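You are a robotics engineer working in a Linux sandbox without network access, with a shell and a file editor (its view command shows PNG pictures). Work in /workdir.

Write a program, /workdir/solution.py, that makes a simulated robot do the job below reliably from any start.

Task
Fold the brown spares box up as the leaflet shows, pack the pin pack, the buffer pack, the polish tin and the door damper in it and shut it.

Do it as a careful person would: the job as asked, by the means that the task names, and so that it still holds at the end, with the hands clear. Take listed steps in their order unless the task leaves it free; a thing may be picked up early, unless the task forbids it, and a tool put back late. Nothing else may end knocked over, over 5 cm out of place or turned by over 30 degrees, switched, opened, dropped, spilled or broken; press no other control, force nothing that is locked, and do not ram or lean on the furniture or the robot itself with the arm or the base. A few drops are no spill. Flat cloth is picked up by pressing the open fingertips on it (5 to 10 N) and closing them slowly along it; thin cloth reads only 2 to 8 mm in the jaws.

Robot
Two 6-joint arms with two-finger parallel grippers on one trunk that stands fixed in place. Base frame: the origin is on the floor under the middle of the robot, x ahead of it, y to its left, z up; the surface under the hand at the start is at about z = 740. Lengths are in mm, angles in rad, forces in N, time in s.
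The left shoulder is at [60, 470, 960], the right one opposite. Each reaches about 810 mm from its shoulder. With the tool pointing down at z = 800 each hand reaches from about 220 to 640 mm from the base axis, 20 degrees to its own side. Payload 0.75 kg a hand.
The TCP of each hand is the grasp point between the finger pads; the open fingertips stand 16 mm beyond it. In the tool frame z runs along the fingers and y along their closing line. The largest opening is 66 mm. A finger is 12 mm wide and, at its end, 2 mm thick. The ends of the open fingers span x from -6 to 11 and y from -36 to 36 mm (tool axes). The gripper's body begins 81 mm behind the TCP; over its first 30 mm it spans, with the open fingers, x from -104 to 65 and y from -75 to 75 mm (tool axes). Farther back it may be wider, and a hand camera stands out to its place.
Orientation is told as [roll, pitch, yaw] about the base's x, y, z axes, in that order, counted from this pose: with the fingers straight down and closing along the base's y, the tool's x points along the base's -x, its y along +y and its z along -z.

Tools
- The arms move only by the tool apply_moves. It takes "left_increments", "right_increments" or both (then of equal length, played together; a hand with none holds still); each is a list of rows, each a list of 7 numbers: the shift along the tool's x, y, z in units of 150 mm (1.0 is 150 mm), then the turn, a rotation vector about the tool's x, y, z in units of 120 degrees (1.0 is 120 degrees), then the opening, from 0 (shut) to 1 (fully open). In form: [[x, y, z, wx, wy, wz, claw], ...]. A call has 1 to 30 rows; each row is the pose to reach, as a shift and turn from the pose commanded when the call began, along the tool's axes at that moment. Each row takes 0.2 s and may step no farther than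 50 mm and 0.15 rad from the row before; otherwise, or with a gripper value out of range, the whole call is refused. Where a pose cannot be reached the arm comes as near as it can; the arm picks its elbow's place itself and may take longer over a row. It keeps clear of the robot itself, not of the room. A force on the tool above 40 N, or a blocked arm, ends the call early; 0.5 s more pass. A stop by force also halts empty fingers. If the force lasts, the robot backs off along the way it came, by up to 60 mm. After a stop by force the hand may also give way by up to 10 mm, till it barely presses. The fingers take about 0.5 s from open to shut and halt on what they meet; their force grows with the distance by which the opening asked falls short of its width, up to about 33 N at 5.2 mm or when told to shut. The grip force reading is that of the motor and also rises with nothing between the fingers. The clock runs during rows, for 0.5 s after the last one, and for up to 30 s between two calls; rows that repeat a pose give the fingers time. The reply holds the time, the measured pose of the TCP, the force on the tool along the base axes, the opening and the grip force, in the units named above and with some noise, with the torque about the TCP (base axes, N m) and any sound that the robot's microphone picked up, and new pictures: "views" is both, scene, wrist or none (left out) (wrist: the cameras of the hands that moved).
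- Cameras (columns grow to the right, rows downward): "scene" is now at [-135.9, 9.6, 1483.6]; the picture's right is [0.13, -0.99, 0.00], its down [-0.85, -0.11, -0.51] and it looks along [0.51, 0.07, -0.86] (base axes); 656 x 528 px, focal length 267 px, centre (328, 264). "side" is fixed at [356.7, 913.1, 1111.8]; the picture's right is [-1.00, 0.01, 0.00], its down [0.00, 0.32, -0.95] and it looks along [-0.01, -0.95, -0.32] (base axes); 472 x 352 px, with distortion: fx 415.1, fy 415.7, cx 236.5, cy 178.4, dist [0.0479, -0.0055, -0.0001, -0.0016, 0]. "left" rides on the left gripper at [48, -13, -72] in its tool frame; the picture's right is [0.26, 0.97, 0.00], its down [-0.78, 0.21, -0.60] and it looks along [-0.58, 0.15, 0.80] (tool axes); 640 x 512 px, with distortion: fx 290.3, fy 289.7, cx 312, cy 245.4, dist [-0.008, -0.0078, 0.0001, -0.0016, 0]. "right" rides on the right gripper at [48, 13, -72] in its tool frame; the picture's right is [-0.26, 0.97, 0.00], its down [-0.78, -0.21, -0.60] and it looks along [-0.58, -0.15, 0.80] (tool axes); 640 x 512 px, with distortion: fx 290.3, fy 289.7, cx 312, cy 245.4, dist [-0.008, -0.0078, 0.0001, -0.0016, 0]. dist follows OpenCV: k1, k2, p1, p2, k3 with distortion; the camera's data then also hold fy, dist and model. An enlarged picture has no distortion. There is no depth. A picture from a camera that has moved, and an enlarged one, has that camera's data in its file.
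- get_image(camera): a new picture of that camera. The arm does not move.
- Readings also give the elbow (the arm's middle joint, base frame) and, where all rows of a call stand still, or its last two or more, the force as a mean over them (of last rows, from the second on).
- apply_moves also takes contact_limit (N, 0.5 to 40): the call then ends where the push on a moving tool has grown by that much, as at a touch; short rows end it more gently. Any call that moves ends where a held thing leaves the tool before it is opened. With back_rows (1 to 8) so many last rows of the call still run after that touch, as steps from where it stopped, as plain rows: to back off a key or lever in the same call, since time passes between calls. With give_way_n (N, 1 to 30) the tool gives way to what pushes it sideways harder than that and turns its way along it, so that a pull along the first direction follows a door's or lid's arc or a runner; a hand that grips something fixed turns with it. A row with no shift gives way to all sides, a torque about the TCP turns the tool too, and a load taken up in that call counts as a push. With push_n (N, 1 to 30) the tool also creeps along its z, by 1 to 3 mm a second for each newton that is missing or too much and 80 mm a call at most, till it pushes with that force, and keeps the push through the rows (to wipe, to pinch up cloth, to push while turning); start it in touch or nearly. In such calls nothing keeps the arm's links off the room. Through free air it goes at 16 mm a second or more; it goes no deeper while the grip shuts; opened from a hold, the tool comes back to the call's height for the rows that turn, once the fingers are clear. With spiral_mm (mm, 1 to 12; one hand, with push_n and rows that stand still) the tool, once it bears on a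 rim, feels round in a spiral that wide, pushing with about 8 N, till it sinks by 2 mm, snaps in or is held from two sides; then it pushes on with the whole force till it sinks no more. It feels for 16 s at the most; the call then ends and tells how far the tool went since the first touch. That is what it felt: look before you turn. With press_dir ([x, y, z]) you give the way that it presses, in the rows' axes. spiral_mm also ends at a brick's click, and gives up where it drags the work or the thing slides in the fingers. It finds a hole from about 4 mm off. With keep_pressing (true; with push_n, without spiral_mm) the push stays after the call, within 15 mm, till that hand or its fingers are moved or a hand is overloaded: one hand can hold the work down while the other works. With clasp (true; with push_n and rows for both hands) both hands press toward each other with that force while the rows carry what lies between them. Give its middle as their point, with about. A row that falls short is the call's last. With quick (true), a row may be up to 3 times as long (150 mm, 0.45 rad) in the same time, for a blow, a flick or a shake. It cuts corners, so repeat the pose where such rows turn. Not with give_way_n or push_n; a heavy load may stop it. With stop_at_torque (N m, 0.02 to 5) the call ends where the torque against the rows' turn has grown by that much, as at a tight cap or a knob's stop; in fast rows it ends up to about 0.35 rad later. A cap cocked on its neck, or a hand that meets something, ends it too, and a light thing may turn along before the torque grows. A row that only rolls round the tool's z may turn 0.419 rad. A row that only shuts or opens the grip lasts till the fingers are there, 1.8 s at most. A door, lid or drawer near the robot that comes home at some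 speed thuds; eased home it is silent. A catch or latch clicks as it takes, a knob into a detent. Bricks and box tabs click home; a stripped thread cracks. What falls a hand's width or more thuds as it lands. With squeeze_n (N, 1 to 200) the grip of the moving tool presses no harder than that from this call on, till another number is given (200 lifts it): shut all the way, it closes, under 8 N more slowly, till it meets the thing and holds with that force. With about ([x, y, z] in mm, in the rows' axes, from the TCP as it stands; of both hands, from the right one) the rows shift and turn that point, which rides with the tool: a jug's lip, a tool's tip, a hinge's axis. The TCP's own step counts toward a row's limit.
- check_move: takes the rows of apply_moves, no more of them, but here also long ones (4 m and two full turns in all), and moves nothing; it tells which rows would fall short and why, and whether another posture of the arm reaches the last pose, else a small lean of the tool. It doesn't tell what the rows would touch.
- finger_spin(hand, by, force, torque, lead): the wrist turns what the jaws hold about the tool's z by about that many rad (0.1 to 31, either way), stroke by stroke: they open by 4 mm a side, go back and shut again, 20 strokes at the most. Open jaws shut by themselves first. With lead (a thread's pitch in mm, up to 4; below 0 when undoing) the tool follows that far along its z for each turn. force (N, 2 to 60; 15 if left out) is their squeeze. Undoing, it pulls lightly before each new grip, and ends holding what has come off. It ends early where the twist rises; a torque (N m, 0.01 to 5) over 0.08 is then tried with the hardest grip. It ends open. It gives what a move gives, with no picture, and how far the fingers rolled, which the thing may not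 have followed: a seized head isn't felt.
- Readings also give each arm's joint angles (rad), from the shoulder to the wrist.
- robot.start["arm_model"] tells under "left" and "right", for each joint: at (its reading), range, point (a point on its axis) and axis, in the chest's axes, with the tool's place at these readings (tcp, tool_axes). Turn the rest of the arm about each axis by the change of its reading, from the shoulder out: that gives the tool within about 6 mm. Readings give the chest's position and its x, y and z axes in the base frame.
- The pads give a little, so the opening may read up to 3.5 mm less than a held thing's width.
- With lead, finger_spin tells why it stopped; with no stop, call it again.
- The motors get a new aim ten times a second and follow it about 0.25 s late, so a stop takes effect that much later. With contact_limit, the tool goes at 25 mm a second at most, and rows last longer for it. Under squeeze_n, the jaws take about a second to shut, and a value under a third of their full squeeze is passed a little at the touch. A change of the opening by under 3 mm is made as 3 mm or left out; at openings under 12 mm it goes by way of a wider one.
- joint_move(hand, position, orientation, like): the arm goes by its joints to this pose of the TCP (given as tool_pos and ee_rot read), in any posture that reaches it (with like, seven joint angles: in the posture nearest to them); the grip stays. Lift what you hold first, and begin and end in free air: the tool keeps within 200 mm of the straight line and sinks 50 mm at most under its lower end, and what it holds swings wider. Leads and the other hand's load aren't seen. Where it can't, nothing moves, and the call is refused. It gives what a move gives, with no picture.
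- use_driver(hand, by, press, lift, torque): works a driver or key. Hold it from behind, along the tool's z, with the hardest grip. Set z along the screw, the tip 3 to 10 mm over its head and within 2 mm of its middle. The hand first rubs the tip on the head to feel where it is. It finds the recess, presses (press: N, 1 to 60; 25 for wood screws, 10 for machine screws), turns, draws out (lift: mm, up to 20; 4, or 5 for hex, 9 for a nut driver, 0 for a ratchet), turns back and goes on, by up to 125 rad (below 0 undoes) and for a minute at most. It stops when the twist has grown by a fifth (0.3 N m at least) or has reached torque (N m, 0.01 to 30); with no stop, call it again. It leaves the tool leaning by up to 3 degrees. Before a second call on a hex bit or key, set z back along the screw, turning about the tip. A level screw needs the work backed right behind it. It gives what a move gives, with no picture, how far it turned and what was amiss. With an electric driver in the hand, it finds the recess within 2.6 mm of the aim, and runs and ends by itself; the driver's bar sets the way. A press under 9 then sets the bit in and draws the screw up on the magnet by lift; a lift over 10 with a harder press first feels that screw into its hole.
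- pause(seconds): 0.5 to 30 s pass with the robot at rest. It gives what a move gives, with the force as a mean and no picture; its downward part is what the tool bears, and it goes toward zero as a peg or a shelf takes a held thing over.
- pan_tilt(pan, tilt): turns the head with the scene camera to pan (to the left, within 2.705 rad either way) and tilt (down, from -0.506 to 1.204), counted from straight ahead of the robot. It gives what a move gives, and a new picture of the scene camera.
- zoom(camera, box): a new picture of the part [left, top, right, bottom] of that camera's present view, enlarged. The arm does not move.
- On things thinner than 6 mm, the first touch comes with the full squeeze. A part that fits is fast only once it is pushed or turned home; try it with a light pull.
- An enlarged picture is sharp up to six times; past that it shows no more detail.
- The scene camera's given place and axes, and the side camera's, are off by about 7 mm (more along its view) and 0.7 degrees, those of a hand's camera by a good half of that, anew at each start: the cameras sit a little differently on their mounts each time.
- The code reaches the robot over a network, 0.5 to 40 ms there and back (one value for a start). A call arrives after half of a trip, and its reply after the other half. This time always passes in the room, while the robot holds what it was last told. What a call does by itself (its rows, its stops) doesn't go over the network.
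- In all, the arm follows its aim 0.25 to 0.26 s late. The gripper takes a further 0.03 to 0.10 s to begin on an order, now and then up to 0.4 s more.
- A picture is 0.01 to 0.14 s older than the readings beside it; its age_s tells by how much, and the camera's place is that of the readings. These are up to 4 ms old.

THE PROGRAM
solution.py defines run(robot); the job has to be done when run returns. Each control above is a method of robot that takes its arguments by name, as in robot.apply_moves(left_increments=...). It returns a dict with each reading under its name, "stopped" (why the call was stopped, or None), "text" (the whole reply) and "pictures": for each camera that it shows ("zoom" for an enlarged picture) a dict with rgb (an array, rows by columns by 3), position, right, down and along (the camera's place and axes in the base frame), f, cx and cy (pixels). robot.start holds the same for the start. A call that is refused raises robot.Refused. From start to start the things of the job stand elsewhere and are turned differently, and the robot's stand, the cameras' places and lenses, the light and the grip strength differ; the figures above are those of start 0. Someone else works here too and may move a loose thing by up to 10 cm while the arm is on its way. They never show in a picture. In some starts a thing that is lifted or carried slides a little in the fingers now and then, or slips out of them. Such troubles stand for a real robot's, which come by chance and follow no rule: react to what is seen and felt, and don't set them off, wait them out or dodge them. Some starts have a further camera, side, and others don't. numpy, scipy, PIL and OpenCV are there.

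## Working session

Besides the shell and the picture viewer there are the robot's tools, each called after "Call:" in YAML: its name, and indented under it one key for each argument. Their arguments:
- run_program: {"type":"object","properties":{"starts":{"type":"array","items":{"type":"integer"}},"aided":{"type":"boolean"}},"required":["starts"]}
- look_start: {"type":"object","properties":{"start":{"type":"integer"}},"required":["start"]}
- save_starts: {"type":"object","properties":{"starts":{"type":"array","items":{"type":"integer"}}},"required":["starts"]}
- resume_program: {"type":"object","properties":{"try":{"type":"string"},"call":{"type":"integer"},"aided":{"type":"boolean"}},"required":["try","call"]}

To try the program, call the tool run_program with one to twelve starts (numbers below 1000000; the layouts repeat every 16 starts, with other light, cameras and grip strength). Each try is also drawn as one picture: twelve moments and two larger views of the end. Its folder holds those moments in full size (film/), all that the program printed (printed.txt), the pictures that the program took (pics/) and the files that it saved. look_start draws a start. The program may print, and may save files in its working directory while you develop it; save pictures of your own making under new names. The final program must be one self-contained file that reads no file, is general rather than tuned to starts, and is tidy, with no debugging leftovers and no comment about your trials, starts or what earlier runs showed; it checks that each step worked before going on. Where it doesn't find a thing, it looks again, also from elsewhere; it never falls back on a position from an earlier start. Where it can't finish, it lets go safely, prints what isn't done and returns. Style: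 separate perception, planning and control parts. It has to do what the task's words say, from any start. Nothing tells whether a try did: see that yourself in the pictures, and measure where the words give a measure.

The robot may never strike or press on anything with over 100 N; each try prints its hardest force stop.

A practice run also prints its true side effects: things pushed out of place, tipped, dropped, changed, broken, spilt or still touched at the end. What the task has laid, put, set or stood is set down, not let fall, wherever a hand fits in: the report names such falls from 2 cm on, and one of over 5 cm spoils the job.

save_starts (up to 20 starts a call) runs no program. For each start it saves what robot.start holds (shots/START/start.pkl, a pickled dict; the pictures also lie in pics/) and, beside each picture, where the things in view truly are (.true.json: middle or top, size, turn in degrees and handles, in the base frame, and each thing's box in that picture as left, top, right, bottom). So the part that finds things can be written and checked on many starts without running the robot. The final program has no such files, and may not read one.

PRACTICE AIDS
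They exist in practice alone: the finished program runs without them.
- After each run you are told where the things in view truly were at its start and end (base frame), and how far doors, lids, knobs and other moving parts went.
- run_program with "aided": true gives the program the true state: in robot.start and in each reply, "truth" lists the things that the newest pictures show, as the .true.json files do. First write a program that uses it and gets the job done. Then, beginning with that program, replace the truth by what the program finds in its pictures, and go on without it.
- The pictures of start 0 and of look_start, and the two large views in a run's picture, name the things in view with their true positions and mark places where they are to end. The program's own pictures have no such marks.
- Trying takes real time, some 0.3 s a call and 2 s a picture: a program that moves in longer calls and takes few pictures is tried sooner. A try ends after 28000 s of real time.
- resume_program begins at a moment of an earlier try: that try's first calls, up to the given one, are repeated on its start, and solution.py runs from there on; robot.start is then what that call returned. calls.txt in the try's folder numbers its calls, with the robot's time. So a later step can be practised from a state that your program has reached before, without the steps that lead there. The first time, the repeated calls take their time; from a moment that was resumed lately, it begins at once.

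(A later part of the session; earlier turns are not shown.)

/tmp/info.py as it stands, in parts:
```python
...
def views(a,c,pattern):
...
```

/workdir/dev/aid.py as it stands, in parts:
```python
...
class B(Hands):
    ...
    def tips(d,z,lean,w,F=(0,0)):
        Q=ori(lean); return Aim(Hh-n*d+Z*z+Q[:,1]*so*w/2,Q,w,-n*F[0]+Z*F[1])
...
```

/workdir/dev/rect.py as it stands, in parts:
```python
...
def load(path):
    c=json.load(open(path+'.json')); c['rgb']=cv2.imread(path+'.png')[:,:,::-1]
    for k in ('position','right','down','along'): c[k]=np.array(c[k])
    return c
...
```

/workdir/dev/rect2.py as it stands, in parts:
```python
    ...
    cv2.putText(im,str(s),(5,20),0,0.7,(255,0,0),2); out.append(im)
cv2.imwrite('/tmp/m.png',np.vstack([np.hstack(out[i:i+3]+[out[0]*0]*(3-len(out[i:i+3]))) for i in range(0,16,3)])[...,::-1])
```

Call:
run_program:
  starts: [8,12,14,3,1,11]
  aided: true

```text
start 8: the program ran to its end; ended at 118 s after 55 calls; force stops 0; side effects: none; picture: runs/045_start8/film.png
truly, at the start (base frame, mm): brown spares box middle [430.0, -203.0, 741.0], turned -177.0 degrees; pin pack middle [457.0, 81.0, 750.0], turned 163.0 degrees; brown spares box inside top [430.0, -205.0, 743.0], turned -177.0 degrees; buffer pack middle [469.0, 182.0, 749.0], turned -78.0 degrees; polish tin middle [637.0, -112.0, 749.0], turned 63.0 degrees; door damper middle [536.0, 138.0, 748.0], turned 78.0 degrees; brown spares box back wall middle [436.0, -310.0, 741.0], turned to -0.0 degrees (shut 90.0, open 0.0); brown spares box left back ear middle [558.0, -303.0, 741.0], turned to 0.0 degrees (shut 90.0, open 0.0); brown spares box lid middle [442.0, -412.0, 741.0], turned to 0.0 degrees (shut 90.0, open 0.0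); brown spares box right back ear middle [314.0, -316.0, 741.0], turned to 0.0 degrees (shut 90.0, open 0.0); brown spares box left side middle [552.0, -196.0, 741.0], turned to 0.0 degrees (shut 90.0, open 0.0); brown spares box left lid wing middle [553.0, -409.0, 741.0], turned to 0.0 degrees (shut 90.0, open 0.0); brown spares box right side middle [308.0, -210.0, 741.0], turned to 0.0 degrees (shut 90.0, open 0.0); brown spares box right lid wing middle [330.0, -421.0, 741.0], turned to 0.0 degrees (shut 90.0, open 0.0); brown spares box front wall middle [424.0, -96.0, 741.0], turned to -0.0 degrees (shut 90.0, open 0.0); brown spares box lid flap middle [447.0, -509.0, 741.0], turned to 0.0 degrees (shut 90.0, open 0.0)
truly, at the end (base frame, mm): brown spares box middle [430.0, -203.0, 741.0], turned -177.0 degrees; pin pack middle [457.0, 81.0, 750.0], turned 163.0 degrees; brown spares box inside top [430.0, -205.0, 743.0], turned -177.0 degrees; buffer pack middle [469.0, 182.0, 749.0], turned -78.0 degrees; polish tin middle [637.0, -112.0, 749.0], turned 63.0 degrees; door damper middle [536.0, 138.0, 748.0], turned 78.0 degrees; brown spares box right lid wing middle [330.0, -421.0, 741.0], turned to 0.0 degrees (shut 90.0, open 0.0); brown spares box lid flap middle [447.0, -509.0, 741.0], turned to 0.0 degrees (shut 90.0, open 0.0); brown spares box lid middle [442.0, -412.0, 741.0], turned to 0.0 degrees (shut 90.0, open 0.0); brown spares box right back ear middle [314.0, -316.0, 741.0], turned to 0.0 degrees (shut 90.0, open 0.0); brown spares box back wall middle [436.0, -310.0, 741.0], turned to -0.0 degrees (shut 90.0, open 0.0); brown spares box left lid wing middle [553.0, -409.0, 741.0], turned to 0.0 degrees (shut 90.0, open 0.0); brown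 spares box right side middle [308.0, -210.0, 741.0], turned to 0.0 degrees (shut 90.0, open 0.0); brown spares box left back ear middle [558.0, -303.0, 741.0], turned to 0.0 degrees (shut 90.0, open 0.0); brown spares box left side middle [552.0, -196.0, 741.0], turned to 0.0 degrees (shut 90.0, open 0.0)
truly, parts that move: brown spares box back wall turns from 90 (shut) to 0 (open) degrees: -0 at the start, -0 to -0 on the way, -0 at the end; brown spares box left back ear turns from 90 (shut) to 0 (open) degrees: 0 at the start, 0 to 0 on the way, 0 at the end; brown spares box lid turns from 90 (shut) to 0 (open) degrees: 0 at the start, 0 to 0 on the way, 0 at the end; brown spares box right back ear turns from 90 (shut) to 0 (open) degrees: 0 at the start, 0 to 0 on the way, 0 at the end; brown spares box left side turns from 90 (shut) to 0 (open) degrees: 0 at the start, 0 to 0 on the way, 0 at the end; brown spares box left lid wing turns from 90 (shut) to 0 (open) degrees: 0 at the start, 0 to 0 on the way, 0 at the end; brown spares box right side turns from 90 (shut) to 0 (open) degrees: 0 at the start, 0 to 0 on the way, 0 at the end; brown spares box right lid wing turns from 90 (shut) to 0 (open) degrees: 0 at the start, 0 to 0 on the way, 0 at the end

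start 12: the program ran to its end; ended at 115 s after 55 calls; force stops 0; side effects: none; picture: runs/045_start12/film.png
truly, at the start (base frame, mm): brown spares box middle [315.0, -128.0, 741.0], turned -149.0 degrees; pin pack middle [407.0, 131.0, 750.0], turned -168.0 degrees; brown spares box inside top [316.0, -130.0, 743.0], turned -149.0 degrees; buffer pack middle [566.0, 53.0, 749.0], turned -7.0 degrees; polish tin middle [222.0, 198.0, 749.0], turned -74.0 degrees; door damper middle [309.0, 122.0, 748.0], turned -154.0 degrees; brown spares box left front ear middle [364.0, 27.0, 741.0], turned to -0.0 degrees (shut 90.0, open 0.0); brown spares box back wall middle [370.0, -220.0, 741.0], turned to -0.0 degrees (shut 90.0, open 0.0); brown spares box right side middle [210.0, -191.0, 741.0], turned to 0.0 degrees (shut 90.0, open 0.0); brown spares box inner wall middle [230.0, 13.0, 741.0], turned to -0.0 degrees (shut 90.0, open 0.0); brown spares box left side middle [419.0, -65.0, 741.0], turned to 0.0 degrees (shut 90.0, open 0.0); brown spares box wall top middle [244.0, -12.0, 741.0], turned to -0.0 degrees (shut 90.0, open 0.0); brown spares box front wall middle [259.0, -36.0, 741.0], turned to -0.0 degrees (shut 90.0, open 0.0); brown spares box right back ear middle [266.0, -283.0, 741.0], turned to 0.0 degrees (shut 90.0, open 0.0); brown spares box left back ear middle [475.0, -156.0, 741.0], turned to 0.0 degrees (shut 90.0, open 0.0); brown spares box right front ear middle [155.0, -99.0, 741.0], turned to -0.0 degrees (shut 90.0, open 0.0)
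truly, at the end (base frame, mm): brown spares box middle [315.0, -128.0, 741.0], turned -149.0 degrees; pin pack middle [407.0, 131.0, 750.0], turned -168.0 degrees; brown spares box inside top [316.0, -130.0, 743.0], turned -149.0 degrees; buffer pack middle [566.0, 53.0, 749.0], turned -7.0 degrees; polish tin middle [222.0, 198.0, 749.0], turned -74.0 degrees; door damper middle [309.0, 122.0, 748.0], turned -154.0 degrees; brown spares box right lid wing middle [329.0, -368.0, 741.0], turned to 0.0 degrees (shut 90.0, open 0.0); brown spares box lid flap middle [474.0, -391.0, 741.0], turned to 0.0 degrees (shut 90.0, open 0.0); brown spares box lid middle [423.0, -307.0, 741.0], turned to 0.0 degrees (shut 90.0, open 0.0); brown spares box right back ear middle [266.0, -283.0, 741.0], turned to 0.0 degrees (shut 90.0, open 0.0); brown spares box back wall middle [370.0, -220.0, 741.0], turned to -0.0 degrees (shut 90.0, open 0.0); brown spares box left lid wing middle [520.0, -252.0, 741.0], turned to 0.0 degrees (shut 90.0, open 0.0); brown spares box right side middle [210.0, -191.0, 741.0], turned to 0.0 degrees (shut 90.0, open 0.0); brown spares box left back ear middle [475.0, -156.0, 741.0], turned to 0.0 degrees (shut 90.0, open 0.0)
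truly, parts that move: brown spares box left front ear turns from 90 (shut) to 0 (open) degrees: -0 at the start, -0 to -0 on the way, -0 at the end; brown spares box back wall turns from 90 (shut) to 0 (open) degrees: -0 at the start, -0 to -0 on the way, -0 at the end; brown spares box right side turns from 90 (shut) to 0 (open) degrees: 0 at the start, 0 to 0 on the way, 0 at the end; brown spares box inner wall turns from 90 (shut) to 0 (open) degrees: -0 at the start, -0 to -0 on the way, -0 at the end; brown spares box left side turns from 90 (shut) to 0 (open) degrees: 0 at the start, 0 to 0 on the way, 0 at the end; brown spares box wall top turns from 90 (shut) to 0 (open) degrees: -0 at the start, -0 to -0 on the way, -0 at the end; brown spares box front wall turns from 90 (shut) to 0 (open) degrees: -0 at the start, -0 to -0 on the way, -0 at the end; brown spares box right back ear turns from 90 (shut) to 0 (open) degrees: 0 at the start, 0 to 0 on the way, 0 at the end

start 14: the program ran to its end; ended at 111 s after 54 calls; force stops 0; side effects: none; picture: runs/045_start14/film.png
truly, at the start (base frame, mm): brown spares box middle [274.0, -219.0, 741.0], turned 171.0 degrees; pin pack middle [258.0, 187.0, 750.0], turned 56.0 degrees; brown spares box inside top [273.0, -221.0, 743.0], turned 171.0 degrees; buffer pack middle [333.0, 53.0, 749.0], turned 57.0 degrees; polish tin middle [379.0, 201.0, 749.0], turned -129.0 degrees; door damper middle [465.0, 9.0, 748.0], turned 137.0 degrees; brown spares box left side middle [394.0, -239.0, 741.0], turned to 0.0 degrees (shut 90.0, open 0.0); brown spares box left front ear middle [411.0, -132.0, 741.0], turned to -0.0 degrees (shut 90.0, open 0.0); brown spares box front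 wall middle [290.0, -113.0, 741.0], turned to -0.0 degrees (shut 90.0, open 0.0); brown spares box left back ear middle [377.0, -344.0, 741.0], turned to 0.0 degrees (shut 90.0, open 0.0); brown spares box wall top middle [295.0, -85.0, 741.0], turned to -0.0 degrees (shut 90.0, open 0.0); brown spares box inner wall middle [299.0, -57.0, 741.0], turned to -0.0 degrees (shut 90.0, open 0.0); brown spares box back wall middle [257.0, -325.0, 741.0], turned to -0.0 degrees (shut 90.0, open 0.0); brown spares box right side middle [153.0, -200.0, 741.0], turned to 0.0 degrees (shut 90.0, open 0.0); brown spares box right front ear middle [170.0, -94.0, 741.0], turned to -0.0 degrees (shut 90.0, open 0.0); brown spares box left lid wing middle [350.0, -447.0, 741.0], turned to 0.0 degrees (shut 90.0, open 0.0)
truly, at the end (base frame, mm): brown spares box middle [274.0, -219.0, 741.0], turned 171.0 degrees; pin pack middle [258.0, 187.0, 750.0], turned 56.0 degrees; brown spares box inside top [273.0, -221.0, 743.0], turned 171.0 degrees; buffer pack middle [333.0, 53.0, 749.0], turned 57.0 degrees; polish tin middle [379.0, 201.0, 749.0], turned -129.0 degrees; door damper middle [465.0, 9.0, 748.0], turned 137.0 degrees; brown spares box left lid wing middle [350.0, -447.0, 741.0], turned to 0.0 degrees (shut 90.0, open 0.0); brown spares box lid middle [241.0, -426.0, 741.0], turned to 0.0 degrees (shut 90.0, open 0.0); brown spares box lid flap middle [225.0, -522.0, 741.0], turned to 0.0 degrees (shut 90.0, open 0.0); brown spares box left back ear middle [377.0, -344.0, 741.0], turned to 0.0 degrees (shut 90.0, open 0.0); brown spares box back wall middle [257.0, -325.0, 741.0], turned to -0.0 degrees (shut 90.0, open 0.0); brown spares box left side middle [394.0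, -239.0, 741.0], turned to 0.0 degrees (shut 90.0, open 0.0); brown spares box right side middle [153.0, -200.0, 741.0], turned to 0.0 degrees (shut 90.0, open 0.0); brown spares box left front ear middle [411.0, -132.0, 741.0], turned to -0.0 degrees (shut 90.0, open 0.0)
truly, parts that move: brown spares box left side turns from 90 (shut) to 0 (open) degrees: 0 at the start, 0 to 0 on the way, 0 at the end; brown spares box left front ear turns from 90 (shut) to 0 (open) degrees: -0 at the start, -0 to -0 on the way, -0 at the end; brown spares box front wall turns from 90 (shut) to 0 (open) degrees: -0 at the start, -0 to -0 on the way, -0 at the end; brown spares box left back ear turns from 90 (shut) to 0 (open) degrees: 0 at the start, 0 to 0 on the way, 0 at the end; brown spares box wall top turns from 90 (shut) to 0 (open) degrees: -0 at the start, -0 to -0 on the way, -0 at the end; brown spares box inner wall turns from 90 (shut) to 0 (open) degrees: -0 at the start, -0 to -0 on the way, -0 at the end; brown spares box back wall turns from 90 (shut) to 0 (open) degrees: -0 at the start, -0 to -0 on the way, -0 at the end; brown spares box right side turns from 90 (shut) to 0 (open) degrees: 0 at the start, 0 to 0 on the way, 0 at the end

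start 3: the program ran to its end; ended at 116 s after 55 calls; force stops 0; side effects: none; picture: runs/045_start3/film.png
truly, at the start (base frame, mm): brown spares box middle [438.0, -248.0, 741.0], turned 162.0 degrees; pin pack middle [305.0, 23.0, 750.0], turned 34.0 degrees; brown spares box inside top [437.0, -249.0, 743.0], turned 162.0 degrees; buffer pack middle [573.0, 131.0, 749.0], turned -164.0 degrees; polish tin middle [444.0, 21.0, 749.0], turned 174.0 degrees; door damper middle [626.0, -145.0, 748.0], turned -61.0 degrees; brown spares box back wall middle [404.0, -350.0, 741.0], turned to -0.0 degrees (shut 90.0, open 0.0); brown spares box right side middle [322.0, -209.0, 741.0], turned to 0.0 degrees (shut 90.0, open 0.0); brown spares box right back ear middle [289.0, -311.0, 741.0], turned to 0.0 degrees (shut 90.0, open 0.0); brown spares box front wall middle [472.0, -146.0, 741.0], turned to -0.0 degrees (shut 90.0, open 0.0); brown spares box right front ear middle [356.0, -107.0, 741.0], turned to -0.0 degrees (shut 90.0, open 0.0); brown spares box left side middle [554.0, -286.0, 741.0], turned to 0.0 degrees (shut 90.0, open 0.0); brown spares box wall top middle [481.0, -119.0, 741.0], turned to -0.0 degrees (shut 90.0, open 0.0); brown spares box left back ear middle [520.0, -388.0, 741.0], turned to 0.0 degrees (shut 90.0, open 0.0); brown spares box lid middle [372.0, -446.0, 741.0], turned to 0.0 degrees (shut 90.0, open 0.0); brown spares box right lid wing middle [265.0, -414.0, 741.0], turned to 0.0 degrees (shut 90.0, open 0.0)
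truly, at the end (base frame, mm): brown spares box middle [438.0, -248.0, 741.0], turned 162.0 degrees; pin pack middle [305.0, 23.0, 750.0], turned 34.0 degrees; brown spares box inside top [437.0, -249.0, 743.0], turned 162.0 degrees; buffer pack middle [573.0, 131.0, 749.0], turned -164.0 degrees; polish tin middle [444.0, 21.0, 749.0], turned 174.0 degrees; door damper middle [626.0, -145.0, 748.0], turned -61.0 degrees; brown spares box lid middle [372.0, -446.0, 741.0], turned to 0.0 degrees (shut 90.0, open 0.0); brown spares box lid flap middle [341.0, -539.0, 741.0], turned to 0.0 degrees (shut 90.0, open 0.0); brown spares box right lid wing middle [265.0, -414.0, 741.0], turned to 0.0 degrees (shut 90.0, open 0.0); brown spares box back wall middle [404.0, -350.0, 741.0], turned to -0.0 degrees (shut 90.0, open 0.0); brown spares box left lid wing middle [477.0, -485.0, 741.0], turned to 0.0 degrees (shut 90.0, open 0.0); brown spares box right back ear middle [289.0, -311.0, 741.0], turned to 0.0 degrees (shut 90.0, open 0.0); brown spares box left back ear middle [520.0, -388.0, 741.0], turned to 0.0 degrees (shut 90.0, open 0.0); brown spares box right side middle [322.0, -209.0, 741.0], turned to 0.0 degrees (shut 90.0, open 0.0); brown spares box left side middle [554.0, -286.0, 741.0], turned to 0.0 degrees (shut 90.0, open 0.0); brown spares box front wall middle [472.0, -146.0, 741.0], turned to -0.0 degrees (shut 90.0, open 0.0)
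truly, parts that move: brown spares box back wall turns from 90 (shut) to 0 (open) degrees: -0 at the start, -0 to -0 on the way, -0 at the end; brown spares box right side turns from 90 (shut) to 0 (open) degrees: 0 at the start, 0 to 0 on the way, 0 at the end; brown spares box right back ear turns from 90 (shut) to 0 (open) degrees: 0 at the start, 0 to 0 on the way, 0 at the end; brown spares box front wall turns from 90 (shut) to 0 (open) degrees: -0 at the start, -0 to -0 on the way, -0 at the end; brown spares box right front ear turns from 90 (shut) to 0 (open) degrees: -0 at the start, -0 to -0 on the way, -0 at the end; brown spares box left side turns from 90 (shut) to 0 (open) degrees: 0 at the start, 0 to 0 on the way, 0 at the end; brown spares box wall top turns from 90 (shut) to 0 (open) degrees: -0 at the start, -0 to -0 on the way, -0 at the end; brown spares box left back ear turns from 90 (shut) to 0 (open) degrees: 0 at the start, 0 to 0 on the way, 0 at the end

start 1: the program ran to its end; ended at 115 s after 55 calls; force stops 0; side effects: none; picture: runs/045_start1/film.png
truly, at the start (base frame, mm): brown spares box middle [428.0, -180.0, 741.0], turned 144.0 degrees; pin pack middle [264.0, 53.0, 750.0], turned 93.0 degrees; brown spares box inside top [427.0, -182.0, 743.0], turned 144.0 degrees; buffer pack middle [455.0, 206.0, 749.0], turned -80.0 degrees; polish tin middle [558.0, 123.0, 749.0], turned 39.0 degrees; door damper middle [317.0, 166.0, 748.0], turned -116.0 degrees; brown spares box right side middle [330.0, -108.0, 741.0], turned to 0.0 degrees (shut 90.0, open 0.0); brown spares box back wall middle [365.0, -267.0, 741.0], turned to -0.0 degrees (shut 90.0, open 0.0); brown spares box right back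 ear middle [267.0, -195.0, 741.0], turned to 0.0 degrees (shut 90.0, open 0.0); brown spares box front wall middle [492.0, -94.0, 741.0], turned to -0.0 degrees (shut 90.0, open 0.0); brown spares box right front ear middle [393.0, -22.0, 741.0], turned to -0.0 degrees (shut 90.0, open 0.0); brown spares box wall top middle [509.0, -70.0, 741.0], turned to -0.0 degrees (shut 90.0, open 0.0); brown spares box left side middle [527.0, -252.0, 741.0], turned to 0.0 degrees (shut 90.0, open 0.0); brown spares box inner wall middle [525.0, -48.0, 741.0], turned to -0.0 degrees (shut 90.0, open 0.0); brown spares box left back ear middle [464.0, -339.0, 741.0], turned to 0.0 degrees (shut 90.0, open 0.0); brown spares box lid middle [305.0, -350.0, 741.0], turned to 0.0 degrees (shut 90.0, open 0.0)
truly, at the end (base frame, mm): brown spares box middle [428.0, -180.0, 741.0], turned 144.0 degrees; pin pack middle [264.0, 53.0, 750.0], turned 93.0 degrees; brown spares box inside top [427.0, -182.0, 743.0], turned 144.0 degrees; buffer pack middle [455.0, 206.0, 749.0], turned -80.0 degrees; polish tin middle [558.0, 123.0, 749.0], turned 39.0 degrees; door damper middle [317.0, 166.0, 748.0], turned -116.0 degrees; brown spares box left lid wing middle [393.0, -418.0, 741.0], turned to 0.0 degrees (shut 90.0, open 0.0); brown spares box lid flap middle [248.0, -428.0, 741.0], turned to 0.0 degrees (shut 90.0, open 0.0); brown spares box lid middle [305.0, -350.0, 741.0], turned to 0.0 degrees (shut 90.0, open 0.0); brown spares box left back ear middle [464.0, -339.0, 741.0], turned to 0.0 degrees (shut 90.0, open 0.0); brown spares box back wall middle [365.0, -267.0, 741.0], turned to -0.0 degrees (shut 90.0, open 0.0); brown spares box right lid wing middle [213.0, -286.0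, 741.0], turned to 0.0 degrees (shut 90.0, open 0.0); brown spares box right back ear middle [267.0, -195.0, 741.0], turned to 0.0 degrees (shut 90.0, open 0.0); brown spares box left side middle [527.0, -252.0, 741.0], turned to 0.0 degrees (shut 90.0, open 0.0)
truly, parts that move: brown spares box right side turns from 90 (shut) to 0 (open) degrees: 0 at the start, 0 to 0 on the way, 0 at the end; brown spares box back wall turns from 90 (shut) to 0 (open) degrees: -0 at the start, -0 to -0 on the way, -0 at the end; brown spares box right back ear turns from 90 (shut) to 0 (open) degrees: 0 at the start, 0 to 0 on the way, 0 at the end; brown spares box front wall turns from 90 (shut) to 0 (open) degrees: -0 at the start, -0 to -0 on the way, -0 at the end; brown spares box right front ear turns from 90 (shut) to 0 (open) degrees: -0 at the start, -0 to -0 on the way, -0 at the end; brown spares box wall top turns from 90 (shut) to 0 (open) degrees: -0 at the start, -0 to -0 on the way, -0 at the end; brown spares box left side turns from 90 (shut) to 0 (open) degrees: 0 at the start, 0 to 0 on the way, 0 at the end; brown spares box inner wall turns from 90 (shut) to 0 (open) degrees: -0 at the start, -0 to -0 on the way, -0 at the end

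start 11: the program ran to its end; ended at 117 s after 57 calls; force stops 0; side effects: none; picture: runs/045_start11/film.png
truly, at the start (base frame, mm): brown spares box middle [359.0, 10.0, 741.0], turned 178.0 degrees; pin pack middle [294.0, 256.0, 750.0], turned 78.0 degrees; brown spares box inside top [359.0, 9.0, 743.0], turned 178.0 degrees; buffer pack middle [474.0, 258.0, 749.0], turned 151.0 degrees; polish tin middle [575.0, 207.0, 749.0], turned -77.0 degrees; door damper middle [378.0, 284.0, 748.0], turned -62.0 degrees; brown spares box back wall middle [356.0, -97.0, 741.0], turned to -0.0 degrees (shut 90.0, open 0.0); brown spares box right side middle [237.0, 14.0, 741.0], turned to 0.0 degrees (shut 90.0, open 0.0); brown spares box front wall middle [362.0, 118.0, 741.0], turned to -0.0 degrees (shut 90.0, open 0.0); brown spares box left side middle [481.0, 7.0, 741.0], turned to 0.0 degrees (shut 90.0, open 0.0); brown spares box right back ear middle [234.0, -93.0, 741.0], turned to 0.0 degrees (shut 90.0, open 0.0); brown spares box wall top middle [363.0, 146.0, 741.0], turned to -0.0 degrees (shut 90.0, open 0.0); brown spares box left back ear middle [478.0, -100.0, 741.0], turned to 0.0 degrees (shut 90.0, open 0.0); brown spares box right front ear middle [240.0, 121.0, 741.0], turned to -0.0 degrees (shut 90.0, open 0.0); brown spares box left front ear middle [484.0, 114.0, 741.0], turned to -0.0 degrees (shut 90.0, open 0.0); brown spares box inner wall middle [363.0, 175.0, 741.0], turned to -0.0 degrees (shut 90.0, open 0.0)
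truly, at the end (base frame, mm): brown spares box middle [359.0, 10.0, 741.0], turned 178.0 degrees; pin pack middle [294.0, 256.0, 750.0], turned 78.0 degrees; brown spares box inside top [359.0, 9.0, 743.0], turned 178.0 degrees; buffer pack middle [474.0, 258.0, 749.0], turned 151.0 degrees; polish tin middle [575.0, 207.0, 749.0], turned -77.0 degrees; door damper middle [378.0, 284.0, 748.0], turned -62.0 degrees; brown spares box lid flap middle [350.0, -296.0, 741.0], turned to 0.0 degrees (shut 90.0, open 0.0); brown spares box lid middle [353.0, -199.0, 741.0], turned to 0.0 degrees (shut 90.0, open 0.0); brown spares box right lid wing middle [241.0, -199.0, 741.0], turned to 0.0 degrees (shut 90.0, open 0.0); brown spares box left lid wing middle [464.0, -205.0, 741.0], turned to 0.0 degrees (shut 90.0, open 0.0); brown spares box inner wall middle [363.0, 175.0, 741.0], turned to -0.0 degrees (shut 90.0, open 0.0); brown spares box wall top middle [363.0, 146.0, 741.0], turned to -0.0 degrees (shut 90.0, open 0.0)
truly, parts that move: brown spares box back wall turns from 90 (shut) to 0 (open) degrees: -0 at the start, -0 to -0 on the way, -0 at the end; brown spares box right side turns from 90 (shut) to 0 (open) degrees: 0 at the start, 0 to 0 on the way, 0 at the end; brown spares box front wall turns from 90 (shut) to 0 (open) degrees: -0 at the start, -0 to -0 on the way, -0 at the end; brown spares box left side turns from 90 (shut) to 0 (open) degrees: 0 at the start, 0 to 0 on the way, 0 at the end; brown spares box right back ear turns from 90 (shut) to 0 (open) degrees: 0 at the start, 0 to 0 on the way, 0 at the end; brown spares box wall top turns from 90 (shut) to 0 (open) degrees: -0 at the start, -0 to -0 on the way, -0 at the end; brown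 spares box left back ear turns from 90 (shut) to 0 (open) degrees: 0 at the start, 0 to 0 on the way, 0 at the end; brown spares box right front ear turns from 90 (shut) to 0 (open) degrees: -0 at the start, -0 to -0 on the way, -0 at the end
```

```bash
cd /workdir
python3 - <<'EOF'
import pickle,cv2,numpy as np
ims=[]
for s in (8,12,14,3,1,11):
    d=pickle.load(open(f'runs/045_start{s}/data.pkl','rb')); im=d['table']['rgb'][60:470].copy(); cv2.putText(im,str(s),(5,20),0,.7,(255,0,0),2); ims.append(im)
    print(s,{k:(np.round(v,2) if k!='rgb' else v.shape) for k,v in d['table'].items() if k in('f','cx','cy','along','rgb')},d['truth'].get('leaflet'))
cv2.imwrite('/tmp/m.png',np.vstack([np.hstack(ims[i:i+2]) for i in (0,2,4)])[...,::-1])
EOF
grep -l leaflet shots/*/pics/*.true.json | head -20 | while read f; do python3 -c "
import json,sys
for t in json.load(open('$f'))['things']:
    if t['name']=='leaflet': print('$f'[:12],t['centre'],t['yaw'])"; done
```

```text
8 {'along': array([ 0.58,  0.  , -0.81]), 'f': np.float64(487.2), 'cx': np.float64(303.2), 'cy': np.float64(251.6), 'rgb': (528, 656, 3)} None
12 {'along': array([ 0.58,  0.  , -0.81]), 'f': np.float64(487.1), 'cx': np.float64(303.1), 'cy': np.float64(251.6), 'rgb': (528, 656, 3)} None
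14 {'along': array([ 0.58,  0.  , -0.81]), 'f': np.float64(486.3), 'cx': np.float64(303.1), 'cy': np.float64(251.2), 'rgb': (528, 656, 3)} None
3 {'along': array([ 0.58, -0.  , -0.81]), 'f': np.float64(486.7), 'cx': np.float64(304.5), 'cy': np.float64(252.7), 'rgb': (528, 656, 3)} None
1 {'along': array([ 0.58,  0.  , -0.81]), 'f': np.float64(486.3), 'cx': np.float64(302.8), 'cy': np.float64(251.8), 'rgb': (528, 656, 3)} None
11 {'along': array([ 0.58, -0.  , -0.81]), 'f': np.float64(487.4), 'cx': np.float64(303.9), 'cy': np.float64(252.0), 'rgb': (528, 656, 3)} None
shots/9/pics [660.0, -185.0, 873.0] -88.0
shots/9/pics [660.0, -185.0, 873.0] -88.0
shots/9/pics [660.0, -185.0, 873.0] -88.0
shots/9/pics [660.0, -185.0, 873.0] -88.0
```

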